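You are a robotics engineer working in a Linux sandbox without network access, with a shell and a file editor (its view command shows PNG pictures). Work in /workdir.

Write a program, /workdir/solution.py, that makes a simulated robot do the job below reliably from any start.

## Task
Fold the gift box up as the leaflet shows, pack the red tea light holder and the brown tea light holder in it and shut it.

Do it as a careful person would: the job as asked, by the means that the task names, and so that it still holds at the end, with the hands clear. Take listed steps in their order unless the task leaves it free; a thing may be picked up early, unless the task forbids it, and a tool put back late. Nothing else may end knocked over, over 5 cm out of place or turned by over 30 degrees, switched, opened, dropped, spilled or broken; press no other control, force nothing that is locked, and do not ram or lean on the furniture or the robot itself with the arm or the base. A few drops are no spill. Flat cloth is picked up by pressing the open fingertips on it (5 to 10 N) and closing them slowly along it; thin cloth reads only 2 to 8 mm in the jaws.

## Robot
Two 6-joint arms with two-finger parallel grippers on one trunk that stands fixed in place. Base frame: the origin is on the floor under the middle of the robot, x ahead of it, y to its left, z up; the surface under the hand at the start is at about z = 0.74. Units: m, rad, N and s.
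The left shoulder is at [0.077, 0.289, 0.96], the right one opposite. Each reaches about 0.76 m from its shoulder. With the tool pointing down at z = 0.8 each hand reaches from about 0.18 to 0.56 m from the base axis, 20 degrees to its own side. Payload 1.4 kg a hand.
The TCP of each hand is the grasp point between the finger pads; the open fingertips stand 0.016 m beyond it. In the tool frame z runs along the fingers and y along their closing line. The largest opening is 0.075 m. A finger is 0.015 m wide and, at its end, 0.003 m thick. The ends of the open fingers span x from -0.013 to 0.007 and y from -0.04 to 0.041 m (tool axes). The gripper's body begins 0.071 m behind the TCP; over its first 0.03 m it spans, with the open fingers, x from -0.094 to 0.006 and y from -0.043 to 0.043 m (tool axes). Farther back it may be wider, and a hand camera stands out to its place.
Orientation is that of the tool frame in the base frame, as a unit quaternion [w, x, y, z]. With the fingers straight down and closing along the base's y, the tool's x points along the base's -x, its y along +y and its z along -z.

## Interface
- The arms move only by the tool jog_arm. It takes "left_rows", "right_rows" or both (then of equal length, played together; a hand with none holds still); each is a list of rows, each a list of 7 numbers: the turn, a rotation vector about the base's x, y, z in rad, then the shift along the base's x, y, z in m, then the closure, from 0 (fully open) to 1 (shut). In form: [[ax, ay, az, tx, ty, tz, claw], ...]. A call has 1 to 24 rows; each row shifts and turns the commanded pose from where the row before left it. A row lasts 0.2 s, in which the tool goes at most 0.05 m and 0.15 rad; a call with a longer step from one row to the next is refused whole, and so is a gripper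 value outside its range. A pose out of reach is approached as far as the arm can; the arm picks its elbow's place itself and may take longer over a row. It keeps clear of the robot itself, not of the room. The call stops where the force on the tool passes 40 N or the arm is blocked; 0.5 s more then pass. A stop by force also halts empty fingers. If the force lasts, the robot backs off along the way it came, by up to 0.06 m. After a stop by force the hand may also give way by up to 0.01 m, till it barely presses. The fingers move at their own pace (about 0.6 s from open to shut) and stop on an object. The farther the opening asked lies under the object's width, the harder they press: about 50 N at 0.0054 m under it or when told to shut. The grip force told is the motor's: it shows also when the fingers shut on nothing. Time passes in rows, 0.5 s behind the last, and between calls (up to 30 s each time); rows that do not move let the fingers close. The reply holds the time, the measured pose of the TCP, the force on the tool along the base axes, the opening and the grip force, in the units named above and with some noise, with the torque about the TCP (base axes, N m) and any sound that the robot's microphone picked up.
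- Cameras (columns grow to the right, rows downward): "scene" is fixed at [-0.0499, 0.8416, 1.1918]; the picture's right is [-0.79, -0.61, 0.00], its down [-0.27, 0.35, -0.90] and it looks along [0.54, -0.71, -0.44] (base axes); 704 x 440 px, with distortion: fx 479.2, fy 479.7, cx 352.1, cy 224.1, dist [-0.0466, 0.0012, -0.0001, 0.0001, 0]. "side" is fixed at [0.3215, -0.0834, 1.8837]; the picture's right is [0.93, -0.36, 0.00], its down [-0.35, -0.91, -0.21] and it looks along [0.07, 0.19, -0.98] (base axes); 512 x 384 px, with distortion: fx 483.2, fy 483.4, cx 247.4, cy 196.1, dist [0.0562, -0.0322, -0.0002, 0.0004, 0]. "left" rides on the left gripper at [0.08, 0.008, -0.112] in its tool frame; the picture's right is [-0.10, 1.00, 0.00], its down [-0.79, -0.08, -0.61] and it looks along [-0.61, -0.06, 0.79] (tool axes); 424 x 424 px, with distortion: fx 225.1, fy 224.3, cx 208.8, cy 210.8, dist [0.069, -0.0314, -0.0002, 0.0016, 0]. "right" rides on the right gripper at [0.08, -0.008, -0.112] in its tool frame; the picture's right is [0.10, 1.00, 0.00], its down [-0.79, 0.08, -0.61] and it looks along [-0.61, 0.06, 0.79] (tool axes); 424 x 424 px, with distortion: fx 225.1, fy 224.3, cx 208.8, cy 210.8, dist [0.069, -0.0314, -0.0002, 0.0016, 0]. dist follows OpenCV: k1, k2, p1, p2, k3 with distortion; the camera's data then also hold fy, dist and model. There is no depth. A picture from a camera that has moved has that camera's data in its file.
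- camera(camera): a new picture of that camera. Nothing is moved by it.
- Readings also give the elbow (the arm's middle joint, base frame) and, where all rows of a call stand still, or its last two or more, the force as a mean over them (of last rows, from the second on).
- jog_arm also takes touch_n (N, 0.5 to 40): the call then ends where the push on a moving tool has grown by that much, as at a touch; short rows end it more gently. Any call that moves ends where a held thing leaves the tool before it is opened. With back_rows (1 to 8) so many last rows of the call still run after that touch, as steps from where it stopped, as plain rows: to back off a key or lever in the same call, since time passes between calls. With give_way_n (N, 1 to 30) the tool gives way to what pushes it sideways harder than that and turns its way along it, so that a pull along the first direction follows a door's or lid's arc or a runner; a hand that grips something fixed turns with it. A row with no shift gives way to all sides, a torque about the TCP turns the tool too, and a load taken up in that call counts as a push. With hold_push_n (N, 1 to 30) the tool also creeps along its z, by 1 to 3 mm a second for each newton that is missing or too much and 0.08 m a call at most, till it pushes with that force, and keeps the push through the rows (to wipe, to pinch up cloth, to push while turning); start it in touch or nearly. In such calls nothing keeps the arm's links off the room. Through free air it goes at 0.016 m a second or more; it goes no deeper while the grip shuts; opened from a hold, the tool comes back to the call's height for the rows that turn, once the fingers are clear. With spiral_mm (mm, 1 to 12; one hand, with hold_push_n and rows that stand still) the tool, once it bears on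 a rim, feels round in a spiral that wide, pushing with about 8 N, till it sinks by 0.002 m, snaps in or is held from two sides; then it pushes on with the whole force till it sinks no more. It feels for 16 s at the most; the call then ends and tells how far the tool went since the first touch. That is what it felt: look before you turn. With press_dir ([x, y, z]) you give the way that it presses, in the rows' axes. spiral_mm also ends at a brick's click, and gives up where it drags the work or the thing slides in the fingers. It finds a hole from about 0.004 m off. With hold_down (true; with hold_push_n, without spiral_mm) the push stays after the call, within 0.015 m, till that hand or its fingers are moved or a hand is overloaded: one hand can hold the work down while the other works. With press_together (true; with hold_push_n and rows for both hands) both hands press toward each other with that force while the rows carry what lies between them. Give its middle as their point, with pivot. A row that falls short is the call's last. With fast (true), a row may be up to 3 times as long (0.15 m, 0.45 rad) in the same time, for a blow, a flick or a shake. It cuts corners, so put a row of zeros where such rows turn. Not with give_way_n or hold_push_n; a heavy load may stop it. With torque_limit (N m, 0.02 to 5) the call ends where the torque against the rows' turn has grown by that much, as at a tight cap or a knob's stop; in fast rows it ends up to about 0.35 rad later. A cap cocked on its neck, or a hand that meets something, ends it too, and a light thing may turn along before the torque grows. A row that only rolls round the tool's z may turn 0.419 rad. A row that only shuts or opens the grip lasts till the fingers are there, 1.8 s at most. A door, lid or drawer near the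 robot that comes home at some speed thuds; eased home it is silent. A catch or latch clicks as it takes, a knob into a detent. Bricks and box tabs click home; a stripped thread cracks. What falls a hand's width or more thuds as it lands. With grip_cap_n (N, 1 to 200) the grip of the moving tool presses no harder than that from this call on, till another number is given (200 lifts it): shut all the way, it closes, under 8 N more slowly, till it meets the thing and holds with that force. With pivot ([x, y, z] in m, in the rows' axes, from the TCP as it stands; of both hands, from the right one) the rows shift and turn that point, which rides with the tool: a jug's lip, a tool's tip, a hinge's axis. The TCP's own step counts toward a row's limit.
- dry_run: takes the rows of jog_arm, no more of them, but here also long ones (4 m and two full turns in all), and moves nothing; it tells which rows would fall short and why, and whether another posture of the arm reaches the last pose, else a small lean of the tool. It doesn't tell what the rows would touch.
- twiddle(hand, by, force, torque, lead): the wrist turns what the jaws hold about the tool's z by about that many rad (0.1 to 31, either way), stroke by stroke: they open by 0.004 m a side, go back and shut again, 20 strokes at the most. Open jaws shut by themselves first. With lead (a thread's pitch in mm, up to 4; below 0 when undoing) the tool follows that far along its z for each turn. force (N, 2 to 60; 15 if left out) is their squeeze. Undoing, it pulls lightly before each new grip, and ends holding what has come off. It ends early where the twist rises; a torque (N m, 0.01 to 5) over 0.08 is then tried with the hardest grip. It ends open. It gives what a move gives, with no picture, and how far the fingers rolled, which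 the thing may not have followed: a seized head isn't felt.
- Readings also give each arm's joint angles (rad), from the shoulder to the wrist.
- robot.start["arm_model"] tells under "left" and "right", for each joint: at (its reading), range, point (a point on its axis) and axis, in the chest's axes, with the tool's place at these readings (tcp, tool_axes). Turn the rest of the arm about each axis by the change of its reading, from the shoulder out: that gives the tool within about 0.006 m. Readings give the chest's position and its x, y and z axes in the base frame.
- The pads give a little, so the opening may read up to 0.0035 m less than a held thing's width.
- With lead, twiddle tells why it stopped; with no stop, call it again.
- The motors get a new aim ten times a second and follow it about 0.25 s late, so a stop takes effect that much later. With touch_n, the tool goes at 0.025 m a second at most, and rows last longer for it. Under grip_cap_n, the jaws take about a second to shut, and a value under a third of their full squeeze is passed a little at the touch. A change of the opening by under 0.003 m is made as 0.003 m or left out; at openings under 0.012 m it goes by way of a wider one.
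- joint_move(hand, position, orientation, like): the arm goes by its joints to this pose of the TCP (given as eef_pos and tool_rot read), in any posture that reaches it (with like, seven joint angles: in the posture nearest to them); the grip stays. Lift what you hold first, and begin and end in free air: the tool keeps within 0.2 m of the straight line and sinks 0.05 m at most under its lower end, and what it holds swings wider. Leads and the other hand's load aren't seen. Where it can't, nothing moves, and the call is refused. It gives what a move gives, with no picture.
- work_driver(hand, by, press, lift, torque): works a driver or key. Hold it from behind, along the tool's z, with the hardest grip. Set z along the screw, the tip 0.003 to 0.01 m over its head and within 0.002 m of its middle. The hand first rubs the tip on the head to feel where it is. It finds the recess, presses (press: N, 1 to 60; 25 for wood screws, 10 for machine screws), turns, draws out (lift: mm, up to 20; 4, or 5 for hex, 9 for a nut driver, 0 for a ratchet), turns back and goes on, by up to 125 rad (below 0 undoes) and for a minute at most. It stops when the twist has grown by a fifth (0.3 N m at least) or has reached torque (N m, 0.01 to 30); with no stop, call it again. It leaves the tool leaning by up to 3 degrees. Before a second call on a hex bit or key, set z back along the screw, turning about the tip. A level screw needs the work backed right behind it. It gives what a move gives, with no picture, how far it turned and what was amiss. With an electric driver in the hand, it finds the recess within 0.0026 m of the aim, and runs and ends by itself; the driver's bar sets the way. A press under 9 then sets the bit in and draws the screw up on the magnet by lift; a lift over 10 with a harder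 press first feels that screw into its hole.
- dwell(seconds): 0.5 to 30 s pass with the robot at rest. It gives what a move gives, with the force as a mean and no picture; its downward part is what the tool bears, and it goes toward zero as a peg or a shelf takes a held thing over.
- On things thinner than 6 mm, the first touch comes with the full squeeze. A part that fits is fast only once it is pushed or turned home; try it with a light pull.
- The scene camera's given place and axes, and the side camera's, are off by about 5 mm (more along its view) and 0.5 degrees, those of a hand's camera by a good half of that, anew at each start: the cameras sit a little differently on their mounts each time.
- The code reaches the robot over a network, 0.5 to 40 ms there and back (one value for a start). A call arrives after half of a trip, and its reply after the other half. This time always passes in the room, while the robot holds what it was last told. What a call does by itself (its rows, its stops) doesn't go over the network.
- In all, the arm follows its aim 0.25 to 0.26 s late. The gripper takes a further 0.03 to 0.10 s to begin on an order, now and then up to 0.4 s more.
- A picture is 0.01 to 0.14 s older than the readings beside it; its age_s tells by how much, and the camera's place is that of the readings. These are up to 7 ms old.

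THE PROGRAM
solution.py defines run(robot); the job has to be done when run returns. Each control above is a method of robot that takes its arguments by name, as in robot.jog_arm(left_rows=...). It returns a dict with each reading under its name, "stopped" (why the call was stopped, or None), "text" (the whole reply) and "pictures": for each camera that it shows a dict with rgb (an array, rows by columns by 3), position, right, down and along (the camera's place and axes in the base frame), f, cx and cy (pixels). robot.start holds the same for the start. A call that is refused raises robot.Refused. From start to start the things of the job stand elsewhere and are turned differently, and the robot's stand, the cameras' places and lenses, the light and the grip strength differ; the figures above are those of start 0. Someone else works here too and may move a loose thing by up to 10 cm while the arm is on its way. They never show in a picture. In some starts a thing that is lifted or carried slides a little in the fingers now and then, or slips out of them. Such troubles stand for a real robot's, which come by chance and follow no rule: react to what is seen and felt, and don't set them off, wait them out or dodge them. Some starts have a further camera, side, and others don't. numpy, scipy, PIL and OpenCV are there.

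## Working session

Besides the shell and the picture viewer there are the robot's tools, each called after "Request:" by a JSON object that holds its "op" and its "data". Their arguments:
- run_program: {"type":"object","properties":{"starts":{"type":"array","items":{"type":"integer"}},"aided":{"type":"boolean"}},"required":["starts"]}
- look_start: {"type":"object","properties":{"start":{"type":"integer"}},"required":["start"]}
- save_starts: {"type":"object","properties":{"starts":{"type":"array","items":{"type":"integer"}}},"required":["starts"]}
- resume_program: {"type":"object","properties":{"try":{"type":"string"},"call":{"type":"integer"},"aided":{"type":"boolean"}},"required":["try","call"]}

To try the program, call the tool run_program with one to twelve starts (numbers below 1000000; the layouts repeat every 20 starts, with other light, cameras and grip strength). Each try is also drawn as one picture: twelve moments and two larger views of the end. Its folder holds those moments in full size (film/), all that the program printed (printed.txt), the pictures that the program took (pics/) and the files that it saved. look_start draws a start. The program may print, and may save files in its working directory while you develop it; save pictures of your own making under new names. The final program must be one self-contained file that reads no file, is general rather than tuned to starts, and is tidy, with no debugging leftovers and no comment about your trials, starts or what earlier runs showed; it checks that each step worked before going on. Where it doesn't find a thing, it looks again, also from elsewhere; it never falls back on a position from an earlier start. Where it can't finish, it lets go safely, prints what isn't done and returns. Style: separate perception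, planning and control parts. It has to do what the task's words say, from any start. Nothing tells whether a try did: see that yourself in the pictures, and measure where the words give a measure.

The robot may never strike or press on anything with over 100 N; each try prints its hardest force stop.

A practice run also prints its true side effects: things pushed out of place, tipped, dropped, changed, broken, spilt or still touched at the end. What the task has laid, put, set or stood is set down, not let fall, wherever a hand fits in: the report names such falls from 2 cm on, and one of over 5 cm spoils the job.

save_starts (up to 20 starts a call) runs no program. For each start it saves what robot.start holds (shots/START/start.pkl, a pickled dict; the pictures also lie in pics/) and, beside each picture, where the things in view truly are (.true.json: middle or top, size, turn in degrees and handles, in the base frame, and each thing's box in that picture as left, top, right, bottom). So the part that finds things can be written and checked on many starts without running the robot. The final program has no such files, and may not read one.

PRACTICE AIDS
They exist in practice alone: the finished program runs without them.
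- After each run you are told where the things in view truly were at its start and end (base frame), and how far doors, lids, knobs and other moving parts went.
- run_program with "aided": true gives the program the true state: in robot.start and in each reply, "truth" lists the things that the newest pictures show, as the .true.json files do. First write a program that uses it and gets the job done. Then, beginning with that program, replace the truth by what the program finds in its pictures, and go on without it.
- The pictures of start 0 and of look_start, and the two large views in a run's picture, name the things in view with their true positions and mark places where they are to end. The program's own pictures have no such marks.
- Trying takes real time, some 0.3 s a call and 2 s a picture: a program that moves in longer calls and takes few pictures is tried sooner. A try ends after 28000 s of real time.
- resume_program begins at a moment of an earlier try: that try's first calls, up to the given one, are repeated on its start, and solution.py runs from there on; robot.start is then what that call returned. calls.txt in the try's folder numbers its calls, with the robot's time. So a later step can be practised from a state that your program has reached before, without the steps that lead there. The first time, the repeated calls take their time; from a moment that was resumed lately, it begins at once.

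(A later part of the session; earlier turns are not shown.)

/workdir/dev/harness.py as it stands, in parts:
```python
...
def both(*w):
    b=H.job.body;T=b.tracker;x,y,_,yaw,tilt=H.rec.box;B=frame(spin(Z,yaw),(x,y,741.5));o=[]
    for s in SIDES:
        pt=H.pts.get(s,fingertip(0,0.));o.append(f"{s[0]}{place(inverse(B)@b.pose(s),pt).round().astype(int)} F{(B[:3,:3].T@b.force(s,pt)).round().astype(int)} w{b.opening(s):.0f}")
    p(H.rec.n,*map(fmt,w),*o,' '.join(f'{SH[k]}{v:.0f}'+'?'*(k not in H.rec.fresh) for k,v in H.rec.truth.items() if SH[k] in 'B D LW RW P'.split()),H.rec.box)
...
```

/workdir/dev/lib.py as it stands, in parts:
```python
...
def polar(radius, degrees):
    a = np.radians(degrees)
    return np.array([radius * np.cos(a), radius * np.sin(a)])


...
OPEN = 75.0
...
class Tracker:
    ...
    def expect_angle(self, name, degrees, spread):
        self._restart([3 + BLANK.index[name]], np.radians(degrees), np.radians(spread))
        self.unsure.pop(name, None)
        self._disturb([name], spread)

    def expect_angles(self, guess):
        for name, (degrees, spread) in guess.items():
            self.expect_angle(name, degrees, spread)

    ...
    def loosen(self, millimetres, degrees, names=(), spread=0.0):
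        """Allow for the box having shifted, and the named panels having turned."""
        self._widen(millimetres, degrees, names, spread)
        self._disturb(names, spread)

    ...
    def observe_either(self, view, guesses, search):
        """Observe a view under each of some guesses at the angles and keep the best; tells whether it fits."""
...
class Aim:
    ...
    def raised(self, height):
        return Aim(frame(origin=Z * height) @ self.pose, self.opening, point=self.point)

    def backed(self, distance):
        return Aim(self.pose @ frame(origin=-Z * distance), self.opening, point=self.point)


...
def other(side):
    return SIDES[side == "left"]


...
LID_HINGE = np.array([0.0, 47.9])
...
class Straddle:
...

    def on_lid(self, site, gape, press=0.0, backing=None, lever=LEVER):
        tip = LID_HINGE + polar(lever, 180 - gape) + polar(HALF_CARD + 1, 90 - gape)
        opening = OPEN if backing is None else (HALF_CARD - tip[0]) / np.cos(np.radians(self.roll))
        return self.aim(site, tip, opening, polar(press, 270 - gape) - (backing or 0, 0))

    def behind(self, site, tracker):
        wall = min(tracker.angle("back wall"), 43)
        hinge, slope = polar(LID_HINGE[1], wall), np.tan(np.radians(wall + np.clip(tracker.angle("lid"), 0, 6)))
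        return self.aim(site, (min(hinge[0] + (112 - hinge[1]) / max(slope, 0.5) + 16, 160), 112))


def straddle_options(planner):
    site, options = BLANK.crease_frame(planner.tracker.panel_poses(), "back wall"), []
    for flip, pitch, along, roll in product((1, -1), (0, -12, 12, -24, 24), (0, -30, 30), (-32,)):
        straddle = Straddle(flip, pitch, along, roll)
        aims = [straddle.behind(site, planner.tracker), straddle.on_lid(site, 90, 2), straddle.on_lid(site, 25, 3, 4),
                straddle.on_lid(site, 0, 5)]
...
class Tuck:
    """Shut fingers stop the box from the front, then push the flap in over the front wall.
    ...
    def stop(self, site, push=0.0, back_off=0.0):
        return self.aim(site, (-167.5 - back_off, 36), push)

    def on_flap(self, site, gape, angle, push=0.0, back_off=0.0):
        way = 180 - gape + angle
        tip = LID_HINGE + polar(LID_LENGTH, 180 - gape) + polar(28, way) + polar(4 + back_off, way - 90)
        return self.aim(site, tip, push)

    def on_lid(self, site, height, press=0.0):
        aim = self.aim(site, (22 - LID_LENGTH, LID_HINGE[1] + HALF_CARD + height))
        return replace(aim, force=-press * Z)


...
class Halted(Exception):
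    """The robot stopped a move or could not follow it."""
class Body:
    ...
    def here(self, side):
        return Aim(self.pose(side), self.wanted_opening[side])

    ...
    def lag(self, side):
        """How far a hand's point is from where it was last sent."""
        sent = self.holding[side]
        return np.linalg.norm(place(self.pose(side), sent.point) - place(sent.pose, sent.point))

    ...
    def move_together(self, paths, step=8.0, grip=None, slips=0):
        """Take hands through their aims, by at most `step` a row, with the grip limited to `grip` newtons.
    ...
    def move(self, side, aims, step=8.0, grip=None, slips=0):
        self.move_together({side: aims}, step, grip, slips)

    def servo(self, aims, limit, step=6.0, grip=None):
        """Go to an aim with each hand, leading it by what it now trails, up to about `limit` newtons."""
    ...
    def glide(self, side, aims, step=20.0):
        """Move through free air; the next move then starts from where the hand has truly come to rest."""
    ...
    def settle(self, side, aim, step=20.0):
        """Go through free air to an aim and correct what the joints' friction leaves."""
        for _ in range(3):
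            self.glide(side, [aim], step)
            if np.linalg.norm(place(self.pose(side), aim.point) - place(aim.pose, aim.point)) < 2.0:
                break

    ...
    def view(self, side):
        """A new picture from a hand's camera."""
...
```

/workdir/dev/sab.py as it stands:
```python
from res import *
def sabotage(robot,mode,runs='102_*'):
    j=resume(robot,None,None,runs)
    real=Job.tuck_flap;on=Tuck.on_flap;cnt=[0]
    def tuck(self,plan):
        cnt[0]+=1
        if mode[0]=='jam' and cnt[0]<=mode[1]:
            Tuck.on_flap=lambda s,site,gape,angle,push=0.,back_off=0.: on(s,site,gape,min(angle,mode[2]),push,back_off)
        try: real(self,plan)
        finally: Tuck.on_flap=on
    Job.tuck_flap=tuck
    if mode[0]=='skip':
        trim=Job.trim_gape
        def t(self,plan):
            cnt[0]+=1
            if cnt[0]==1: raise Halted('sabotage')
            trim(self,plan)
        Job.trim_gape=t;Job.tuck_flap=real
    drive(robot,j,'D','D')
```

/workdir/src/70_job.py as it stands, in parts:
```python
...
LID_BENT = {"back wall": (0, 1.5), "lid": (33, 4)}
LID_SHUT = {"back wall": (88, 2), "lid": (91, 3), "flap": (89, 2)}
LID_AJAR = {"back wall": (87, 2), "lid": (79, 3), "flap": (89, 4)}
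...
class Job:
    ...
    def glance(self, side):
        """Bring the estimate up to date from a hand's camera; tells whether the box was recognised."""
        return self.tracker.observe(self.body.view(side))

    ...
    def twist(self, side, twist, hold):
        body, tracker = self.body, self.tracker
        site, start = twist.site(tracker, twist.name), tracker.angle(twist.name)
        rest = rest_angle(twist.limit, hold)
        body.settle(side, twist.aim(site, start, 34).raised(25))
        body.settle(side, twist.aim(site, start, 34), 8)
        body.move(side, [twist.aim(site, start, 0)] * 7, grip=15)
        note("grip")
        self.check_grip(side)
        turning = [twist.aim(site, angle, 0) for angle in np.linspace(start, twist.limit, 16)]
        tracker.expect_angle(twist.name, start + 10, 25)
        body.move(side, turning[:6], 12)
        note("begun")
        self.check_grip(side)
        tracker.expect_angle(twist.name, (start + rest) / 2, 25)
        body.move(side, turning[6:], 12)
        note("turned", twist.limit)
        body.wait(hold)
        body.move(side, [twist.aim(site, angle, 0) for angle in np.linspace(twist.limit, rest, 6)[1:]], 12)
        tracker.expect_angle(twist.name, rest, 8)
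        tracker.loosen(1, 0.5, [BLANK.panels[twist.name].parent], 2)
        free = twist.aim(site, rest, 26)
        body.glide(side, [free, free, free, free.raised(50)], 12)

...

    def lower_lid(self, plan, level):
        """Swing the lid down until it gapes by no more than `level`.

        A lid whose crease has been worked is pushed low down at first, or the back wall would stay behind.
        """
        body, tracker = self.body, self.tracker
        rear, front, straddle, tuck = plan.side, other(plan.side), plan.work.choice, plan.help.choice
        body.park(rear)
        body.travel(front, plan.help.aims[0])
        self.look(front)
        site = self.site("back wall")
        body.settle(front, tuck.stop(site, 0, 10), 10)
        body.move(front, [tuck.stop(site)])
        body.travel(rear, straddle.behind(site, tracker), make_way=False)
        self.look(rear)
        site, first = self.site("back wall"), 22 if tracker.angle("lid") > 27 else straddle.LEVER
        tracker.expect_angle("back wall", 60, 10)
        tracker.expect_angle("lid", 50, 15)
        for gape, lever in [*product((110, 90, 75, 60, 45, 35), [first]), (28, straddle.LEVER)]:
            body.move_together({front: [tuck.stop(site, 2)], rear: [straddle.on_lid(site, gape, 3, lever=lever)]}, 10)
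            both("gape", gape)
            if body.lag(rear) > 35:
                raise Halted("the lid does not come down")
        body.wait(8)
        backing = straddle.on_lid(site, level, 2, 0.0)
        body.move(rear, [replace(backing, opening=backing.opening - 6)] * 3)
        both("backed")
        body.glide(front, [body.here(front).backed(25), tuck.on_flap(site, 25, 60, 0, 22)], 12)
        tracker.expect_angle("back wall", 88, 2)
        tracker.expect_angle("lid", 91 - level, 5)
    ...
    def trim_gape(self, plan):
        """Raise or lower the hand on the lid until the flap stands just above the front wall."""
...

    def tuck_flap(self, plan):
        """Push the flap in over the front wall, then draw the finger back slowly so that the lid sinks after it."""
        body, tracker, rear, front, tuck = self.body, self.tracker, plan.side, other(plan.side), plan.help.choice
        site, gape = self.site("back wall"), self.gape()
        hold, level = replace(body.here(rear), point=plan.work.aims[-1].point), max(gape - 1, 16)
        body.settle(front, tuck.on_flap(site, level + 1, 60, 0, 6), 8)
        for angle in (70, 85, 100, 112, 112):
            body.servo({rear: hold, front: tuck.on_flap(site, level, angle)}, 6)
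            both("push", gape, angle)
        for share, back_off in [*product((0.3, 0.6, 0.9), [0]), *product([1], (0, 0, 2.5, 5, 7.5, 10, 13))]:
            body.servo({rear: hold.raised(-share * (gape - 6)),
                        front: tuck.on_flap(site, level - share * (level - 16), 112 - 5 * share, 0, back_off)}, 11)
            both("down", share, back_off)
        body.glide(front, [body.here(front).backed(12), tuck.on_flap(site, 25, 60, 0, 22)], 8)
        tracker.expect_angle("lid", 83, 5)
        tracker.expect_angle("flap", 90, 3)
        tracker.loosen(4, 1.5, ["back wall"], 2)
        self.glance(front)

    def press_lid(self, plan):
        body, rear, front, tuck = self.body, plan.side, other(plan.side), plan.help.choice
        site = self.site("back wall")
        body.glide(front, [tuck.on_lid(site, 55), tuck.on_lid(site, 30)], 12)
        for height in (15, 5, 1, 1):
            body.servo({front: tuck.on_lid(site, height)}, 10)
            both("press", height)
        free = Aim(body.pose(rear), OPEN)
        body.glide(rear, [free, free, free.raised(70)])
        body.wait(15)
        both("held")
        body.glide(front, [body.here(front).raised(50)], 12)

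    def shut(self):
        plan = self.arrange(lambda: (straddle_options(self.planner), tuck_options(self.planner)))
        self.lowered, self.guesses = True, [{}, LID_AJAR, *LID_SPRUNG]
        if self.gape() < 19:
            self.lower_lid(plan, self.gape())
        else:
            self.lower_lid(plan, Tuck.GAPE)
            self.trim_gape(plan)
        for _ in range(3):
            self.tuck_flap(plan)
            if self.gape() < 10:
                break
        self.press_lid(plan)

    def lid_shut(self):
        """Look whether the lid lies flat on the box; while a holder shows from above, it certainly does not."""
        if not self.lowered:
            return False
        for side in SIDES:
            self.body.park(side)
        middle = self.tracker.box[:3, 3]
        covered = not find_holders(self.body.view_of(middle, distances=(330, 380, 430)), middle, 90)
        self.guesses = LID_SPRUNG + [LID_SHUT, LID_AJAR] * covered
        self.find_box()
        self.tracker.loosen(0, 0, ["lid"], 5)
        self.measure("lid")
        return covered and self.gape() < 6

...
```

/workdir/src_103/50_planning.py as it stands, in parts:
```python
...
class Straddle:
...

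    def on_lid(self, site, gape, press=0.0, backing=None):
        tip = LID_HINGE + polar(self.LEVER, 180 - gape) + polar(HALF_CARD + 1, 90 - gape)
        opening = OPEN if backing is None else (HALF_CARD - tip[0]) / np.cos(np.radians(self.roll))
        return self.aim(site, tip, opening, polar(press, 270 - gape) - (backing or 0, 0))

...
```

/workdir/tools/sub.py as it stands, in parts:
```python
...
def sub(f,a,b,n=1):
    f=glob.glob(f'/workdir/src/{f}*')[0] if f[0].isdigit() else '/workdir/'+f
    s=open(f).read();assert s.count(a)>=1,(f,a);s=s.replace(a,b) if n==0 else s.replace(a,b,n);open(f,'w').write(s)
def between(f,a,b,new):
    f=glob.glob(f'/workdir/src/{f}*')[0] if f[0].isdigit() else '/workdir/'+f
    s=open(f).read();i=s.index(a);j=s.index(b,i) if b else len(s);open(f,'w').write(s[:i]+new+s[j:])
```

```bash
cd /workdir; tools/d 109_start124 | tail -n +26 | grep -v "j\[0 0 0\]"
```

```text
884 down 1 10 l[-40 21 57] F[2 -4 -13] w58 r[-15 -85 71] F[0 0 0] w0 B90 D86 P39 (359, 67, 0, 2.0)
885 down 1 13 l[-40 21 56] F[2 -1 -11] w58 r[-17 -90 71] F[0 0 0] w0 B90 D86 P35 (359, 67, 0, 2.0)
887 look r q0.65/0.95 j[-3 15 -1] D=85~(86) P=90(35) LF=84~(90?) LB=84(90) RB=85(90) err [-10 -10 0]
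889 press 15 l[-40 22 56] F[2 0 -10] w58 r[-12 -58 63] F[0 -1 1] w0 B90 D86 P34 (359, 66, 0, 2.0)
890 press 5 l[-40 22 56] F[2 0 -10] w58 r[-11 -57 57] F[0 0 0] w0 B90 D86 P32 (359, 66, 0, 2.0)
891 press 1 l[-40 22 55] F[2 0 -10] w58 r[-11 -56 56] F[0 1 -1] w0 B90 D88 P22 (359, 66, 0, 2.0)
892 press 1 l[-41 23 54] F[1 0 -10] w58 r[-12 -54 53] F[1 1 -2] w0 B89 D90 P4 (360, 66, 0, 2.0)
894 held l[-41 50 101] F[0 0 0] w75 r[-12 -54 53] F[1 1 -2] w0 B89 D90 P4 (360, 66, 0, 2.0)
901 look l q0.88/0.90 j[-5 -2 0] D=58~(56) P=26~(27) LF=78~(90?) err [-7 -9 -1]
901 look l q0.86/0.90 j[-5 -3 0] D=56~(56) P=26~(27) LF=77~(90?) err [-8 -8 -1]
901 look l q0.88/0.90 j[-5 -4 0] D=55~(56) P=25~(27) LF=77~(90?) err [-8 -7 -1]
903 look l q0.87/0.94 j[0 -1 0] D=56~(56) P=23~(27) LF=60~(90?) err [-8 -6 -1]
905 look l q0.79/0.92 j[0 2 -1] D=55(56) P=26(27) LF=78~(90?) err [-8 -7 -1]
905 plan left 0.9 Straddle(flip=1, pitch=0, along=30, roll=-32) Tuck(flip=1, pitch=0, along=0, roll=40) | l [-54.2 44.3 217.6] F[0 0 0] f2 w75 g0 | RB
908 look r q0.79/0.95 j[2 -5 2] LF=83~(90?) err [-8 -5 -1]
914 look l q0.82/0.98 j[4 1 1] LF=81~(90) err [-9 -6 -1]
915 gape 110 l[-37 79 77] F[0 -4 -3] w75 r[-13 -90 35] F[0 0 1] w0 B61 D62 P27? (359, 69, 0, 2.0)
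916 gape 90 l[-37 76 77] F[0 -5 -4] w75 r[-13 -90 35] F[0 0 1] w0 B64 D60 P27? (359, 69, 0, 2.0)
917 gape 75 l[-38 76 77] F[0 -6 -6] w75 r[-15 -89 34] F[0 1 1] w0 B65 D60 P27? (360, 66, 0, 3.0)
918 gape 60 l[-38 74 78] F[0 -8 -9] w75 r[-14 -89 33] F[0 2 1] w0 B66 D60 P27? (360, 64, 0, 3.0)
919 gape 45 l[-37 74 78] F[0 -11 -12] w75 r[-16 -89 33] F[0 2 0] w0 B66 D60 P27? (360, 63, 0, 4.0)
920 gape 35 l[-37 72 78] F[0 -12 -14] w75 r[-15 -89 33] F[0 2 0] w0 B67 D59 P27? (360, 63, 0, 4.0)
921 gape 28 l[-41 34 69] F[0 1 1] w75 r[-15 -90 33] F[0 2 1] w0 B88 D69 P27 (358, 64, 0, 5.0)
923 backed l[-41 31 64] F[0 1 1] w60 r[-16 -90 33] F[0 2 1] w0 B86 D78 P27 (358, 65, 0, 5.0)
925 look r q0.77/0.95 j[-4 0 0] D=74~(71) P=26(-5) LF=83~(90) LB=84(90) RB=85(90) err [-10 -3 -2]
926 trimmed 3.6 l[-41 30 68] F[0 2 0] w60 r[-21 -101 103] F[0 0 0] w0 B90 D69 P4 (358, 64, 0, 5.0)
927 look r q0.76/0.94 j[0 1 0] P=26(4) LF=83~(90) LB=84(90) RB=85(90) err [-10 -2 -1]
931 push 20.0 70 l[-42 30 74] F[-1 -5 -4] w60 r[-20 -83 81] F[-1 -1 0] w0 B85 D70 P58 (363, 67, 0, 9.0)
932 push 20.0 85 l[-43 26 75] F[-1 -6 -6] w60 r[-21 -79 74] F[-1 -1 0] w0 B90 D64 P76 (363, 67, 0, 9.0)
933 push 20.0 100 l[-42 26 76] F[-1 -7 -7] w60 r[-21 -71 68] F[-1 -2 1] w0 B90 D64 P90 (362, 65, 0, 9.0)
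934 push 20.0 112 l[-43 26 76] F[-1 -6 -8] w60 r[-21 -62 67] F[-1 -3 2] w0 B90 D63 P104 (361, 62, 0, 8.0)
935 push 20.0 112 l[-43 26 76] F[-1 -5 -8] w60 r[-21 -62 67] F[-1 -4 3] w0 B90 D63 P104 (361, 62, 0, 8.0)
936 down 0.3 0 l[-43 26 76] F[-1 -6 -11] w60 r[-21 -63 66] F[-1 -4 4] w0 B90 D63 P104 (361, 61, 0, 8.0)
937 down 0.6 0 l[-43 26 74] F[0 -8 -15] w60 r[-21 -66 60] F[0 -4 5] w0 B90 D65 P102 (361, 61, 0, 8.0)
938 down 0.9 0 l[-42 25 73] F[0 -9 -18] w59 r[-21 -69 56] F[0 -4 6] w0 B90 D68 P98 (361, 61, 0, 9.0)
939 down 1 0 l[-43 25 73] F[1 -9 -20] w59 r[-22 -67 56] F[0 -3 6] w0 B90 D67 P99 (362, 60, 0, 9.0)
940 down 1 0 l[-43 25 73] F[1 -8 -22] w59 r[-21 -68 56] F[0 -3 7] w0 B90 D67 P100 (362, 60, 0, 9.0)
941 down 1 2.5 l[-43 25 74] F[2 -8 -22] w59 r[-21 -67 56] F[0 -4 8] w0 B90 D67 P101 (362, 60, 0, 9.0)
942 down 1 5 l[-43 25 74] F[2 -8 -22] w59 r[-21 -68 58] F[0 -5 10] w0 B90 D67 P99 (362, 60, 0, 9.0)
943 down 1 7.5 l[-43 25 75] F[2 -8 -22] w59 r[-20 -71 62] F[-1 -4 10] w0 B90 D66 P93 (362, 60, 0, 9.0)
944 down 1 10 l[-44 25 75] F[2 -9 -22] w59 r[-22 -72 62] F[0 -5 10] w0 B90 D66 P92 (363, 60, 0, 9.0)
945 down 1 13 l[-43 26 75] F[2 -9 -23] w59 r[-21 -74 65] F[0 -4 9] w0 B90 D66 P86 (363, 59, 0, 9.0)
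947 look r q0.74/0.97 j[-10 0 -3] D=93~(93) P=90(-36) LF=82~(90) LB=84(89) RB=85(89) err [-13 0 -1]
949 press 15 l[-42 26 54] F[2 -3 -15] w58 r[-14 -45 65] F[0 0 0] w0 B87 D93 P-31 (365, 62, 0, 8.0)
950 press 5 l[-42 26 54] F[2 -3 -15] w58 r[-15 -47 53] F[0 0 0] w0 B87 D93 P-31 (365, 62, 0, 8.0)
951 press 1 l[-42 27 54] F[2 -3 -15] w58 r[-13 -45 50] F[0 0 1] w0 B87 D93 P-30 (365, 61, 0, 8.0)
952 press 1 l[-42 27 54] F[2 -3 -15] w58 r[-14 -47 49] F[0 0 1] w0 B87 D93 P-30 (365, 61, 0, 8.0)
954 held l[-37 57 100] F[0 0 0] w75 r[-14 -47 49] F[0 0 0] w0 B90 D90 P-7 (365, 61, 0, 8.0)
961 look l q0.80/0.90 j[6 47 -1] D=59~(57) P=66~(6) LF=77~(90?) err [-8 -6 -1]
961 look l q0.77/0.90 j[6 47 -1] D=58~(57) P=65~(6) LF=77~(90?) err [-8 -6 -1]
961 look l q0.76/0.90 j[7 45 0] D=56~(57) P=66~(6) LF=75~(90?) err [-9 -5 -1]
961 look l q0.68/0.82 j[9 21 -6] B=80(53) D=90(57) P=89(6) LF=59~(90?) R=100~(90) RF=83~(90?) RW=58~(96) err [-16 18 0]
963 look l q0.87/0.95 j[-1 0 1] D=59~(57) P=8~(6) LF=76~(90?) err [-8 -7 -1]
965 look l q0.74/0.95 j[3 -2 0] D=58(57) P=8(6) LF=74~(90?) err [-9 -6 -1]
965 plan left 0.9 Straddle(flip=1, pitch=0, along=0, roll=-32) Tuck(flip=1, pitch=0, along=25, roll=40) | l [27.7 142.8 143.5] F[0 0 0] f6 w75 g0 | RB
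968 look r q0.80/0.96 j[4 -3 3] LF=80~(90?) err [-10 -5 -1]
972 look l q0.70/0.96 j[0 2 1] LF=82~(90?) err [-10 -6 -1]
973 gape 110 l[-6 79 80] F[0 -4 -4] w75 r[-38 -88 34] F[0 1 0] w0 B61 D62 P6 (363, 23, 0, 12.0)
974 gape 90 l[-6 75 81] F[0 -6 -5] w75 r[-38 -88 33] F[0 1 1] w0 B64 D61 P6 (363, 22, 0, 12.0)
975 gape 75 l[-8 75 81] F[0 -7 -7] w75 r[-37 -88 32] F[0 1 0] w0 B65 D61 P6 (364, 20, 0, 11.0)
976 gape 60 l[-7 73 81] F[0 -9 -9] w75 r[-36 -88 32] F[0 2 0] w0 B65 D60 P6 (364, 18, 0, 11.0)
977 gape 45 l[-6 72 81] F[0 -12 -13] w75 r[-36 -88 32] F[0 3 0] w0 B66 D60 P6 (364, 17, 0, 11.0)
978 gape 35 l[-7 71 81] F[0 -13 -14] w75 r[-36 -88 32] F[0 3 -1] w0 B67 D60 P6 (365, 16, 0, 11.0)
979 gape 28 l[-11 37 69] F[0 -1 -1] w75 r[-35 -89 32] F[1 3 0] w0 B85 D73 P6 (360, 16, 0, 11.0)
981 backed l[-9 29 64] F[0 0 0] w57 r[-35 -89 32] F[0 3 0] w0 B86 D79 P6 (360, 18, 0, 11.0)
983 look r q0.82/0.97 j[6 2 0] D=77~(76) P=7(-23) LF=82~(90?) LB=85(89) err [-10 -4 -1]
984 trimmed 7.1 l[-10 30 69] F[0 0 0] w57 r[-34 -96 110] F[0 0 1] w0 B85 D75 P-8 (360, 17, 0, 11.0)
985 look r q0.81/0.97 j[1 -1 0] P=7(-8) LF=82~(90?) err [-11 -3 -1]
989 push 19.5 70 l[-10 24 72] F[0 0 0] w57 r[-38 -87 76] F[0 1 -1] w0 B85 D75 P-7 (360, 18, 0, 11.0)
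990 push 19.5 85 l[-10 24 72] F[0 0 0] w57 r[-35 -81 74] F[0 3 -3] w0 B85 D75 P-7 (360, 18, 0, 11.0)
991 push 19.5 100 l[-10 24 71] F[0 0 0] w57 r[-34 -80 69] F[0 5 -4] w0 B85 D76 P-9 (359, 19, 0, 10.0)
992 push 19.5 112 l[-9 24 70] F[0 -1 0] w57 r[-37 -74 64] F[0 4 -3] w0 B86 D77 P-23 (357, 23, 0, 10.0)
993 push 19.5 112 l[-9 24 70] F[0 -2 1] w57 r[-36 -69 67] F[0 3 -2] w0 B86 D76 P-28 (358, 22, 0, 11.0)
994 down 0.3 0 l[-10 26 76] F[0 -2 -1] w57 r[-38 -58 68] F[0 3 -1] w0 B85 D72 P-24 (362, 12, 0, 11.0)
995 down 0.6 0 l[-10 25 75] F[0 -4 -4] w58 r[-38 -59 66] F[0 2 -1] w0 B85 D72 P-26 (362, 12, 0, 11.0)
996 down 0.9 0 l[-9 25 71] F[1 -4 -6] w58 r[-40 -62 61] F[0 1 -1] w0 B86 D75 P-36 (362, 11, 0, 11.0)
997 down 1 0 l[-8 25 66] F[1 -3 -8] w58 r[-41 -64 59] F[0 1 0] w0 B86 D80 P-50 (362, 11, 0, 11.0)
998 down 1 0 l[-9 25 66] F[1 -2 -9] w58 r[-41 -64 59] F[0 1 1] w0 B86 D82 P-53 (362, 11, 0, 11.0)
999 down 1 2.5 l[-8 25 64] F[0 -1 -10] w58 r[-41 -66 61] F[0 1 1] w0 B86 D83 P-57 (362, 11, 0, 11.0)
1000 down 1 5 l[-7 25 62] F[0 1 -10] w58 r[-39 -70 61] F[1 2 0] w0 B87 D85 P-58 (362, 12, 0, 11.0)
1001 down 1 7.5 l[-8 26 62] F[0 2 -10] w58 r[-39 -69 61] F[1 1 1] w0 B87 D85 P-58 (362, 12, 0, 11.0)
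1002 down 1 10 l[-8 26 58] F[0 3 -9] w58 r[-37 -78 60] F[0 1 1] w0 B87 D89 P-58 (361, 15, 0, 11.0)
1003 down 1 13 l[-7 26 57] F[-1 3 -8] w58 r[-38 -81 61] F[0 1 2] w0 B87 D90 P-57 (360, 17, 0, 11.0)
1005 look r q0.77/0.98 j[1 1 0] D=93~(93) P=90(-34) LF=81~(90?) LB=85(89) RB=85(89) err [-10 -6 -2]
1007 press 15 l[-7 28 55] F[-1 2 -8] w58 r[-38 -51 65] F[0 0 0] w0 B87 D92 P-24 (359, 19, 0, 11.0)
1008 press 5 l[-7 28 55] F[-1 2 -8] w58 r[-38 -52 54] F[0 0 0] w0 B87 D92 P-23 (359, 19, 0, 11.0)
1009 press 1 l[-7 28 55] F[-1 2 -8] w58 r[-39 -51 51] F[0 0 0] w0 B87 D92 P-23 (359, 19, 0, 11.0)
1010 press 1 l[-7 28 55] F[-1 2 -8] w58 r[-39 -52 51] F[0 0 -1] w0 B87 D92 P-23 (359, 19, 0, 11.0)
1012 held l[-8 59 102] F[0 0 0] w75 r[-39 -52 52] F[0 1 -1] w0 B87 D92 P-16 (359, 19, 0, 11.0)
1019 look l q0.76/0.90 j[1 5 -2] D=62~(55) P=70~(-4) LF=78~(90?) err [-9 -7 -1]
1019 look l q0.77/0.90 j[1 5 -2] D=61~(55) P=63~(-4) LF=77~(90?) err [-10 -6 -1]
1019 look l q0.81/0.92 j[1 4 -2] D=53~(55) P=51~(-4) LF=79~(90?) err [-10 -6 -1]
1021 look l q0.72/0.89 j[-2 2 0] D=54~(55) P=33~(-4) LF=79~(90?) err [-8 -7 -2]
1023 look l q0.80/0.94 j[2 -2 0] D=55(55) P=50~(-4) LF=74~(90?) err [-9 -7 -1]
1023 plan left 0.9 Straddle(flip=1, pitch=0, along=0, roll=-32) Tuck(flip=1, pitch=0, along=25, roll=40) | l [-46.9 111.4 217.2] F[0 0 0] f5 w75 g0 | 
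1026 look r q0.72/0.94 j[2 -2 1] P=49(-4) LF=80~(90?) err [-9 -6 -2]
1032 look l q0.69/0.96 j[-3 1 1] LF=81~(90?) err [-12 -7 -3]
1033 gape 110 l[-11 77 84] F[0 -3 -3] w74 r[-37 -87 36] F[0 2 -1] w0 B61 D62 P-4 (358, 15, 0, 11.0)
1034 gape 90 l[-12 73 84] F[0 -4 -4] w74 r[-35 -88 35] F[0 2 -1] w0 B62 D61 P-4 (358, 14, 0, 10.0)
1035 gape 75 l[-11 73 84] F[0 -6 -6] w74 r[-36 -87 33] F[0 3 -1] w0 B64 D61 P-4 (359, 10, 0, 10.0)
1036 gape 60 l[-10 72 85] F[0 -9 -9] w74 r[-36 -87 33] F[0 3 -1] w0 B64 D61 P-4 (359, 10, 0, 10.0)
1037 gape 45 l[-11 70 84] F[0 -11 -12] w74 r[-35 -88 33] F[0 3 -1] w0 B65 D60 P-4 (359, 9, 0, 9.0)
1038 gape 35 l[-11 69 84] F[0 -12 -14] w74 r[-35 -88 33] F[0 3 -1] w0 B66 D60 P-4 (359, 9, 0, 9.0)
1039 gape 28 l[-14 41 80] F[0 -3 -3] w75 r[-33 -89 30] F[0 6 -2] w0 B83 D62 P-4 (357, 2, 0, 9.0)
1041 backed l[-14 29 70] F[0 0 -1] w60 r[-33 -89 34] F[0 3 0] w0 B85 D75 P-4 (355, 10, 0, 9.0)
1043 look r q0.84/0.97 j[4 1 -1] D=77~(75) P=49(-9) LF=82~(90?) err [-11 -4 -1]
1044 trimmed 6.0 l[-14 30 71] F[0 1 0] w60 r[-33 -96 111] F[0 0 0] w0 B85 D74 P-9 (355, 10, 0, 9.0)
1045 look r q0.85/0.97 j[0 0 1] P=49(-9) LF=82~(90?) err [-11 -3 -1]
1048 push 21.2 70 l[-14 25 75] F[0 0 0] w60 r[-37 -84 82] F[0 1 -1] w0 B85 D73 P-9 (355, 10, 0, 9.0)
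1049 push 21.2 85 l[-14 25 75] F[0 0 -1] w60 r[-37 -79 77] F[0 1 -1] w0 B85 D73 P-9 (355, 10, 0, 9.0)
1050 push 21.2 100 l[-13 25 75] F[0 -1 -1] w60 r[-38 -72 73] F[0 1 -1] w0 B85 D73 P-11 (355, 10, 0, 9.0)
1051 push 21.2 112 l[-14 25 75] F[0 -1 -1] w60 r[-39 -68 70] F[0 2 0] w0 B85 D73 P-18 (355, 10, 0, 9.0)
1052 push 21.2 112 l[-14 24 75] F[0 0 -1] w60 r[-40 -67 70] F[0 2 0] w0 B85 D73 P-19 (355, 10, 0, 9.0)
1053 down 0.3 0 l[-14 24 74] F[0 -2 -2] w60 r[-39 -66 70] F[0 2 0] w0 B85 D74 P-21 (355, 10, 0, 9.0)
1054 down 0.6 0 l[-13 23 72] F[1 -3 -4] w60 r[-38 -67 67] F[0 2 0] w0 B85 D76 P-31 (355, 10, 0, 9.0)
1055 down 0.9 0 l[-14 23 68] F[1 -4 -7] w58 r[-39 -66 62] F[0 1 1] w0 B86 D80 P-44 (356, 9, 0, 9.0)
1056 down 1 0 l[-14 23 65] F[1 -5 -9] w58 r[-38 -68 60] F[0 0 2] w0 B87 D83 P-53 (356, 9, 0, 9.0)
1057 down 1 0 l[-14 23 63] F[1 -6 -11] w57 r[-39 -69 60] F[0 0 2] w0 B87 D85 P-59 (356, 9, 0, 9.0)
1058 down 1 2.5 l[-13 22 62] F[1 -4 -11] w57 r[-39 -73 60] F[0 1 2] w0 B87 D86 P-59 (356, 9, 0, 9.0)
1059 down 1 5 l[-13 22 61] F[1 -3 -10] w58 r[-40 -73 60] F[0 0 3] w0 B87 D87 P-60 (356, 9, 0, 9.0)
1060 down 1 7.5 l[-13 22 60] F[1 -1 -9] w58 r[-40 -77 62] F[0 1 3] w0 B87 D88 P-59 (356, 9, 0, 9.0)
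1061 down 1 10 l[-11 23 60] F[0 1 -8] w58 r[-40 -77 61] F[0 0 3] w0 B87 D89 P-58 (356, 9, 0, 9.0)
1062 down 1 13 l[-12 24 60] F[0 2 -7] w58 r[-40 -81 62] F[0 0 3] w0 B87 D89 P-55 (356, 9, 0, 9.0)
1064 look r q0.75/0.98 j[0 2 0] D=93~(92) P=90(-21) LF=82~(90?) err [-10 -5 -2]
1066 press 15 l[-10 27 56] F[0 1 -7] w58 r[-38 -50 66] F[0 0 -1] w0 B87 D92 P-20 (355, 10, 0, 9.0)
1067 press 5 l[-10 27 56] F[0 0 -7] w58 r[-38 -50 53] F[0 0 0] w0 B87 D92 P-20 (355, 10, 0, 9.0)
1068 press 1 l[-10 27 56] F[0 1 -7] w58 r[-38 -52 51] F[0 1 -1] w0 B87 D92 P-20 (355, 10, 0, 9.0)
1069 press 1 l[-10 27 56] F[0 1 -7] w58 r[-39 -50 51] F[1 0 -1] w0 B87 D92 P-20 (355, 10, 0, 9.0)
1071 held l[-11 57 106] F[0 0 0] w75 r[-38 -51 51] F[1 1 -1] w0 B87 D92 P-18 (355, 11, 0, 9.0)
1078 look l q0.83/0.92 j[3 6 -2] D=55~(55) P=51~(-5) LF=78~(90?) err [-11 -8 -1]
1078 look l q0.79/0.92 j[3 6 -3] D=54~(55) P=8~(-5) LF=79~(90?) err [-11 -8 -1]
1078 look l q0.78/0.92 j[3 4 -3] D=52~(55) P=13~(-5) LF=78~(90?) err [-11 -6 -1]
1080 look l q0.79/0.92 j[-3 -1 0] D=57~(55) P=15~(-5) LF=74~(90?) err [-10 -8 -1]
1082 look l q0.82/0.93 j[1 -2 -1] D=57(55) P=7(-5) LF=73~(90?) err [-10 -7 -1]
1082 plan left 1.0 Straddle(flip=1, pitch=0, along=0, roll=-32) Tuck(flip=1, pitch=0, along=0, roll=40) | l [21.8 138.5 146.3] F[0 0 0] f2 w75 g0 | RB
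1085 look r q0.75/0.95 j[2 -5 1] P=7(-5) LF=81~(90?) err [-10 -5 -1]
1089 look l q0.64/0.96 j[4 -1 2] LF=82~(90?) LB=95~(86) err [-13 -5 -1]
1090 gape 110 l[-13 76 83] F[1 -4 -3] w75 r[-16 -90 37] F[0 1 0] w0 B61 D62 P-5 (353, 14, 0, 10.0)
1091 gape 90 l[-13 72 84] F[0 -5 -4] w75 r[-16 -90 35] F[0 1 0] w0 B64 D61 P-5 (353, 13, 0, 10.0)
1092 gape 75 l[-14 70 83] F[1 -6 -5] w75 r[-16 -90 35] F[0 2 0] w0 B65 D61 P-5 (354, 11, 0, 10.0)
1093 gape 60 l[-13 69 84] F[0 -8 -8] w75 r[-16 -89 34] F[0 2 0] w0 B66 D60 P-5 (354, 9, 0, 10.0)
1094 gape 45 l[-13 68 83] F[0 -11 -11] w75 r[-16 -89 34] F[0 2 0] w0 B67 D60 P-5 (354, 9, 0, 10.0)
1095 gape 35 l[-13 67 83] F[0 -11 -12] w75 r[-15 -89 33] F[0 3 -1] w0 B68 D60 P-5 (355, 5, 0, 10.0)
1096 gape 28 l[-16 32 72] F[0 1 1] w75 r[-14 -90 34] F[0 2 0] w0 B85 D71 P-5 (350, 9, 0, 11.0)
1098 backed l[-15 27 66] F[1 1 1] w60 r[-14 -90 34] F[0 2 0] w0 B86 D76 P-5 (349, 10, 0, 11.0)
1100 look r q0.77/0.95 j[-1 -1 -1] D=76~(76) P=8(-20) LF=82~(90?) LB=68~(89) err [-11 -4 -1]
1101 trimmed 5.5 l[-16 28 68] F[1 2 2] w60 r[-16 -94 111] F[0 0 0] w0 B85 D76 P-16 (350, 9, 0, 11.0)
1102 look r q0.81/0.95 j[0 0 1] P=7(-16) LF=110~(90?) LB=65~(89) err [-11 -3 -1]
1106 push 19.1 70 l[-16 23 71] F[1 2 2] w60 r[-12 -84 77] F[0 0 0] w0 B85 D75 P-11 (350, 9, 0, 11.0)
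1107 push 19.1 85 l[-16 23 71] F[1 2 2] w60 r[-14 -81 71] F[0 0 0] w0 B85 D75 P-11 (350, 9, 0, 11.0)
1108 push 19.1 100 l[-16 24 71] F[1 2 2] w60 r[-15 -76 66] F[0 1 -1] w0 B85 D75 P-13 (350, 9, 0, 11.0)
1109 push 19.1 112 l[-16 24 71] F[0 1 1] w60 r[-13 -67 67] F[0 2 -1] w0 B85 D75 P-26 (350, 9, 0, 11.0)
1110 push 19.1 112 l[-16 23 72] F[0 0 0] w60 r[-11 -66 66] F[0 1 0] w0 B85 D75 P-25 (350, 9, 0, 11.0)
1111 down 0.3 0 l[-16 23 71] F[0 -1 -1] w60 r[-12 -66 64] F[0 0 1] w0 B85 D75 P-25 (350, 9, 0, 11.0)
1112 down 0.6 0 l[-15 25 70] F[0 -3 -3] w58 r[-12 -64 64] F[-1 -1 2] w0 B86 D76 P-34 (350, 6, 0, 11.0)
1113 down 0.9 0 l[-15 22 68] F[1 -5 -6] w58 r[-12 -66 63] F[-1 -1 2] w0 B89 D74 P-41 (350, 6, 0, 11.0)
1114 down 1 0 l[-15 22 65] F[1 -5 -8] w58 r[-13 -68 59] F[0 0 2] w0 B90 D76 P-50 (350, 6, 0, 11.0)
1115 down 1 0 l[-15 21 62] F[1 -5 -9] w58 r[-15 -68 60] F[0 1 2] w0 B90 D80 P-60 (350, 6, 0, 11.0)
1116 down 1 2.5 l[-14 21 61] F[1 -3 -10] w58 r[-14 -70 58] F[1 0 2] w0 B90 D82 P-60 (350, 6, 0, 11.0)
1117 down 1 5 l[-14 21 59] F[1 -1 -9] w58 r[-13 -73 58] F[1 1 3] w0 B90 D83 P-60 (350, 6, 0, 11.0)
1118 down 1 7.5 l[-14 22 59] F[0 0 -9] w58 r[-13 -75 61] F[1 1 3] w0 B88 D86 P-59 (350, 6, 0, 11.0)
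1119 down 1 10 l[-15 24 58] F[0 1 -8] w58 r[-13 -75 61] F[0 -1 4] w0 B87 D88 P-59 (350, 6, 0, 11.0)
1120 down 1 13 l[-13 24 58] F[0 2 -8] w58 r[-11 -78 64] F[0 -1 4] w0 B87 D88 P-57 (350, 6, 0, 11.0)
1122 look r q0.77/0.97 j[0 3 0] D=93~(93) P=90(-30) LF=80~(90?) LB=67~(89) err [-10 -4 -1]
1124 press 15 l[-14 26 53] F[0 2 -7] w58 r[-12 -50 66] F[0 0 0] w0 B87 D93 P-25 (350, 8, 0, 11.0)
1125 press 5 l[-14 26 53] F[0 2 -7] w58 r[-14 -50 53] F[0 -1 0] w0 B87 D93 P-24 (350, 8, 0, 11.0)
1126 press 1 l[-14 26 53] F[0 2 -7] w58 r[-10 -51 51] F[0 -1 0] w0 B87 D93 P-24 (350, 8, 0, 11.0)
1127 press 1 l[-14 26 53] F[0 2 -7] w58 r[-10 -51 51] F[0 0 0] w0 B87 D92 P-24 (350, 8, 0, 11.0)
1129 held l[-16 57 103] F[0 0 0] w75 r[-10 -51 51] F[0 0 0] w0 B87 D92 P-16 (350, 8, 0, 11.0)
1136 look l q0.81/0.92 j[2 10 0] D=56~(55) P=40~(-6) LF=80~(90?) LB=87~(86) err [-10 -8 -1]
1136 look l q0.79/0.92 j[2 10 0] D=55~(55) P=8~(-6) LF=79~(90?) LB=87~(86) err [-10 -8 -1]
1136 look l q0.82/0.92 j[2 9 0] D=53~(55) P=49~(-6) LF=79~(90?) LB=87~(86) err [-10 -7 -1]
1138 look l q0.77/0.89 j[-3 1 1] I=84(88) B=45~(50) D=60~(55) P=27~(-6) LF=80~(90?) LB=100~(86) err [-8 -7 -1]
1140 look l q0.77/0.92 j[2 2 -2] B=45(50) D=61(55) P=11~(-6) LF=78~(90?) LB=100~(86) err [-9 -9 -1]
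1140 plan left 0.9 Straddle(flip=1, pitch=0, along=0, roll=-32) Tuck(flip=1, pitch=0, along=0, roll=40) | l [-77.4 138. 193.2] F[0 0 0] f5 w75 g0 | RB
1143 look r q0.74/0.95 j[1 -4 1] T=95(91) I=82(88) D=61(55) P=8~(-6) LF=81(90?) LB=90~(86?) err [-9 -7 -1]
1148 look l q0.75/0.96 j[2 -2 5] T=95(91) I=82(88) B=45(50) D=61(55) P=8~(-6?) LB=92~(86) err [-10 -7 -1]
1149 gape 110 l[-7 78 81] F[-1 -4 -4] w75 r[-13 -90 37] F[0 1 0] w0 B60 D63 P-6 (349, 4, 0, 11.0)
1150 gape 90 l[-6 77 82] F[-1 -5 -5] w75 r[-11 -89 36] F[0 2 0] w0 B62 D62 P-6? (349, 1, 0, 11.0)
1151 gape 75 l[-7 76 82] F[-1 -7 -7] w75 r[-12 -89 35] F[0 2 0] w0 B63 D61 P-6? (350, -1, 0, 11.0)
1152 gape 60 l[-7 74 82] F[-1 -9 -10] w74 r[-10 -89 34] F[0 3 -1] w0 B64 D61 P-6? (350, -3, 0, 11.0)
1153 gape 45 l[-8 74 82] F[-1 -12 -13] w75 r[-11 -88 34] F[0 3 -1] w0 B64 D61 P-6? (351, -4, 0, 11.0)
1154 gape 35 l[-7 72 82] F[-1 -12 -14] w75 r[-11 -89 33] F[0 4 -1] w0 B65 D60 P-6? (351, -5, 0, 11.0)
1155 gape 28 l[-8 70 83] F[-2 -16 -16] w74 r[-11 -89 29] F[0 7 -3] w0 B67 D60 P-6? (353, -17, 0, 12.0)
1157 backed l[-8 33 66] F[0 0 -1] w60 r[-10 -90 34] F[1 3 0] w0 B87 D78 P-6 (344, -3, 0, 12.0)
1159 look r q0.81/0.95 j[4 2 0] T=96(91) I=82(88) D=78~(75) P=95~(-26) LB=68~(90) err [-9 -3 -1]
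1160 trimmed 7.6 l[-9 33 70] F[0 1 0] w60 r[-9 -97 112] F[0 0 0] w0 B86 D75 P-13 (344, -3, 0, 12.0)
1161 look r q0.79/0.95 j[1 0 0] T=96(91) I=82(88) P=49~(-13) LF=82~(90?) LB=68~(89) err [-11 -3 -1]
1164 push 19.1 70 l[-9 28 73] F[0 0 -1] w60 r[-10 -85 76] F[0 1 -1] w0 B85 D76 P-12 (344, -3, 0, 12.0)
1165 push 19.1 85 l[-8 29 73] F[0 -1 -2] w60 r[-13 -79 71] F[0 1 -1] w0 B85 D76 P-12 (344, -3, 0, 12.0)
1166 push 19.1 100 l[-9 28 73] F[0 -1 -2] w60 r[-11 -75 68] F[0 2 -2] w0 B85 D76 P-14 (344, -3, 0, 12.0)
1167 push 19.1 112 l[-9 28 74] F[0 -1 -2] w60 r[-12 -69 67] F[0 3 -1] w0 B85 D75 P-23 (344, -3, 0, 12.0)
1168 push 19.1 112 l[-9 28 74] F[0 -1 -1] w60 r[-13 -66 67] F[0 2 -1] w0 B85 D75 P-26 (344, -3, 0, 12.0)
1169 down 0.3 0 l[-9 28 73] F[0 -2 -2] w60 r[-13 -66 65] F[0 1 0] w0 B86 D76 P-29 (344, -3, 0, 12.0)
1170 down 0.6 0 l[-9 26 71] F[0 -2 -3] w60 r[-13 -68 61] F[0 1 0] w0 B87 D77 P-37 (344, -3, 0, 12.0)
1171 down 0.9 0 l[-8 23 69] F[0 -2 -5] w60 r[-14 -67 60] F[0 0 1] w0 B90 D77 P-47 (344, -3, 0, 12.0)
1172 down 1 0 l[-8 23 68] F[1 -3 -8] w60 r[-13 -70 61] F[1 0 1] w0 B90 D78 P-51 (344, -3, 0, 12.0)
1173 down 1 0 l[-8 24 64] F[1 -2 -8] w60 r[-12 -70 59] F[0 0 2] w0 B87 D85 P-57 (344, -3, 0, 12.0)
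1174 down 1 2.5 l[-8 24 63] F[1 -1 -9] w60 r[-13 -71 60] F[0 -1 3] w0 B87 D86 P-58 (344, -3, 0, 12.0)
1175 down 1 5 l[-6 25 62] F[1 -1 -10] w60 r[-13 -76 63] F[1 0 3] w0 B87 D88 P-58 (344, -3, 0, 12.0)
1176 down 1 7.5 l[-6 26 61] F[0 0 -9] w60 r[-12 -77 62] F[1 0 3] w0 B87 D89 P-58 (344, -3, 0, 12.0)
1177 down 1 10 l[-6 25 60] F[0 2 -8] w60 r[-12 -80 63] F[0 0 3] w0 B87 D90 P-58 (344, -2, 0, 13.0)
1178 down 1 13 l[-6 26 60] F[0 3 -8] w60 r[-12 -83 62] F[0 0 3] w0 B87 D90 P-54 (344, -2, 0, 13.0)
1180 look r q0.80/0.98 j[-2 -2 -1] T=96(91) I=82(88) D=92~(93) P=90(-32) LF=81~(90?) LB=66~(89) err [-10 -5 -2]
1182 press 15 l[-6 27 57] F[0 2 -7] w60 r[-13 -50 63] F[0 -1 1] w0 B87 D93 P-24 (344, 0, 0, 13.0)
1183 press 5 l[-6 27 57] F[0 2 -7] w60 r[-14 -51 55] F[0 -1 0] w0 B87 D92 P-24 (344, 0, 0, 13.0)
1184 press 1 l[-6 27 57] F[0 2 -7] w60 r[-14 -51 50] F[0 -1 1] w0 B87 D92 P-24 (344, 0, 0, 13.0)
1185 press 1 l[-6 27 57] F[0 2 -7] w60 r[-11 -52 50] F[0 -1 1] w0 B87 D92 P-23 (344, 0, 0, 13.0)
1187 held l[-6 62 103] F[0 0 0] w75 r[-11 -51 51] F[0 -1 1] w0 B87 D92 P-16 (344, 0, 0, 13.0)
1194 look l q0.76/0.91 j[0 14 -5] T=96(91) I=81(88) D=59~(57) P=26~(-2) LF=78~(90?) LB=70~(87) err [-11 -9 -1]
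1194 look l q0.77/0.91 j[0 14 -5] T=96(91) I=82(88) D=59~(57) P=24~(-2) LF=78~(90?) LB=70~(87) err [-11 -9 -1]
1194 look l q0.76/0.92 j[0 12 -5] T=97(91) I=82(88) D=57~(57) P=61~(-2) LF=78~(90?) LB=100~(87) err [-11 -8 -1]
1198 look l q0.78/0.90 j[-1 -3 -2] T=97(91) I=82(88) D=60~(52) P=49~(-2) LF=81~(90?) LB=84~(86) err [-10 -6 -1]
1200 look l q0.79/0.91 j[-2 -1 2] D=52~(52) P=36~(-2) LF=75~(90?) LB=60~(86) err [-9 -6 -1]
1202 look l q0.77/0.93 j[2 -3 1] T=97(91) D=53(52) P=36(-2) LF=75~(90?) LB=59~(86) err [-10 -5 -1]
UNFINISHED 6 attempts have failed
1202 === MARK fail t 2988 RB87 B47 R90 D52 RF90 LB86 F89 L89 LF90 T91 I88 P-2 (344, -10, 0, 12.0)
wall 411 MB 213 clock 2987.6 n 1203
```

```bash
cd /workdir; PYTHONPATH=tools python3 - <<'E'
from sub import *
sub('50','''    def on_lid(self, site, gape, press=0.0, backing=None, lever=LEVER):
        tip = LID_HINGE + polar(lever, 180 - gape)''','''    def on_lid(self, site, gape, press=0.0, backing=None):
        tip = LID_HINGE + polar(self.LEVER, 180 - gape)''')
sub('50','''        return self.aim(site, (min(hinge[0] + (112 - hinge[1]) / max(slope, 0.5) + 16, 160), 112))
''','''        return self.aim(site, (min(hinge[0] + (112 - hinge[1]) / max(slope, 0.5) + 16, 160), 112))

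    def course(self, site, tracker):
        """Aims that swing the lid down. A lid that is already bent is pushed level, or its wings jam on the ears."""
        if tracker.angle("lid") > 27:
            return [self.aim(site, (x, 78), OPEN, (-3, 0)) for x in (50, 20, 0, -17, -34, -50)]
        return [self.on_lid(site, gape, 3) for gape in (110, 90, 75, 60, 45, 35, 28)]
''')
between('70','    def lower_lid(self, plan, level):','        body, tracker = self.body, self.tracker\n        rear, front, straddle','''    def flap_caught(self):
        """Whether the flap's tip has come down on or behind the front wall."""
        return self.gape() < 19 and self.tracker.angle("flap") > 70

    def lower_lid(self, plan, level):
        """Swing the lid down until it gapes by no more than `level`."""
''')
between('70','        site, first = self.site("back wall"), 22','            if body.lag(rear) > 35:','''        site = self.site("back wall")
        course = straddle.course(site, tracker)
        tracker.expect_angle("back wall", 60, 10)
        tracker.expect_angle("lid", 50, 15)
        for aim in course:
            body.move_together({front: [tuck.stop(site, 2)], rear: [aim]}, 10)
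            both("gape")
''')
between('70','    def tuck_flap(self, plan):','    def press_lid(self, plan):','''    def tuck_flap(self, plan, angle):
        """Push the flap in to an angle, then draw the finger back slowly so that the lid sinks after it."""
        body, tracker, rear, front, tuck = self.body, self.tracker, plan.side, other(plan.side), plan.help.choice
        site, gape, ajar = self.site("back wall"), self.gape(), body.holding[rear]
        hold, level = replace(body.here(rear), point=plan.work.aims[-1].point), max(gape - 1, 16)
        body.settle(front, tuck.on_flap(site, level + 1, 60, 0, 6), 8)
        for bend in (70, 85, 100, angle, angle):
            body.servo({rear: hold, front: tuck.on_flap(site, level, bend)}, 6)
            both("push", gape, bend)
        for share, back_off in [*product((0.3, 0.6, 0.9), [0]), *product([1], (0, 0, 2.5, 5, 7.5, 10, 13))]:
            body.servo({rear: hold.raised(-share * (gape - 6)),
                        front: tuck.on_flap(site, level - share * (level - 16), angle - 5 * share, 0, back_off)}, 11)
            both("down", share, back_off)
        body.glide(front, [body.here(front).backed(12), tuck.on_flap(site, 25, 60, 0, 22)], 8)
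        tracker.loosen(4, 1.5, ["back wall"], 2)
        tracker.expect_angles(FLAP_INSIDE)
        tracker.observe_either(body.view(front), [FLAP_INSIDE, FLAP_OUTSIDE], search=0)
        if tracker.angle("flap") < 60:
            body.move(rear, [ajar] * 3)
            both("lifted")
            tracker.expect_angles({"lid": (70, 5), "flap": (52, 8)})
            self.glance(front)

''')
between('70','        if self.gape() < 19:\n            self.lower_lid','    def lid_shut(self):','''        self.lower_lid(plan, min(self.gape(), Tuck.GAPE))
        for angle in (112, 116, 120):
            if not self.flap_caught():
                self.trim_gape(plan)
            self.tuck_flap(plan, angle)
            if self.gape() < 10:
                break
        if self.flap_caught():
            self.press_lid(plan)
        else:
            raise Halted("the flap does not go in")

''')
sub('70','''LID_SHUT = {''','''FLAP_INSIDE = {"lid": (83, 5), "flap": (90, 3)}
FLAP_OUTSIDE = {"lid": (85, 3), "flap": (35, 7)}
LID_SHUT = {''')
E
python3 tools/build.py; sed -i 's/def tuck(self,plan):/def tuck(self,plan,a):/; s/try: real(self,plan)/try: real(self,plan,a)/' dev/sab.py; grep -n "def between" -A8 tools/sub.py; sed -n '/def flap_caught/,/def trim_gape/p' src/70_job.py
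```

```text
5:def between(f,a,b,new):
6-    f=glob.glob(f'/workdir/src/{f}*')[0] if f[0].isdigit() else '/workdir/'+f
7-    s=open(f).read();i=s.index(a);j=s.index(b,i) if b else len(s);open(f,'w').write(s[:i]+new+s[j:])
    def flap_caught(self):
        """Whether the flap's tip has come down on or behind the front wall."""
        return self.gape() < 19 and self.tracker.angle("flap") > 70

    def lower_lid(self, plan, level):
        """Swing the lid down until it gapes by no more than `level`."""
        body, tracker = self.body, self.tracker
        rear, front, straddle, tuck = plan.side, other(plan.side), plan.work.choice, plan.help.choice
        body.park(rear)
        body.travel(front, plan.help.aims[0])
        self.look(front)
        site = self.site("back wall")
        body.settle(front, tuck.stop(site, 0, 10), 10)
        body.move(front, [tuck.stop(site)])
        body.travel(rear, straddle.behind(site, tracker), make_way=False)
        self.look(rear)
        site = self.site("back wall")
        course = straddle.course(site, tracker)
        tracker.expect_angle("back wall", 60, 10)
        tracker.expect_angle("lid", 50, 15)
        for aim in course:
            body.move_together({front: [tuck.stop(site, 2)], rear: [aim]}, 10)
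            both("gape")
            if body.lag(rear) > 35:
                raise Halted("the lid does not come down")
        body.wait(8)
        backing = straddle.on_lid(site, level, 2, 0.0)
        body.move(rear, [replace(backing, opening=backing.opening - 6)] * 3)
        both("backed")
        body.glide(front, [body.here(front).backed(25), tuck.on_flap(site, 25, 60, 0, 22)], 12)
        tracker.expect_angle("back wall", 88, 2)
        tracker.expect_angle("lid", 91 - level, 5)
        tracker.loosen(4, 1.5, ["flap"], 2)
        self.glance(front)

    def trim_gape(self, plan):
```

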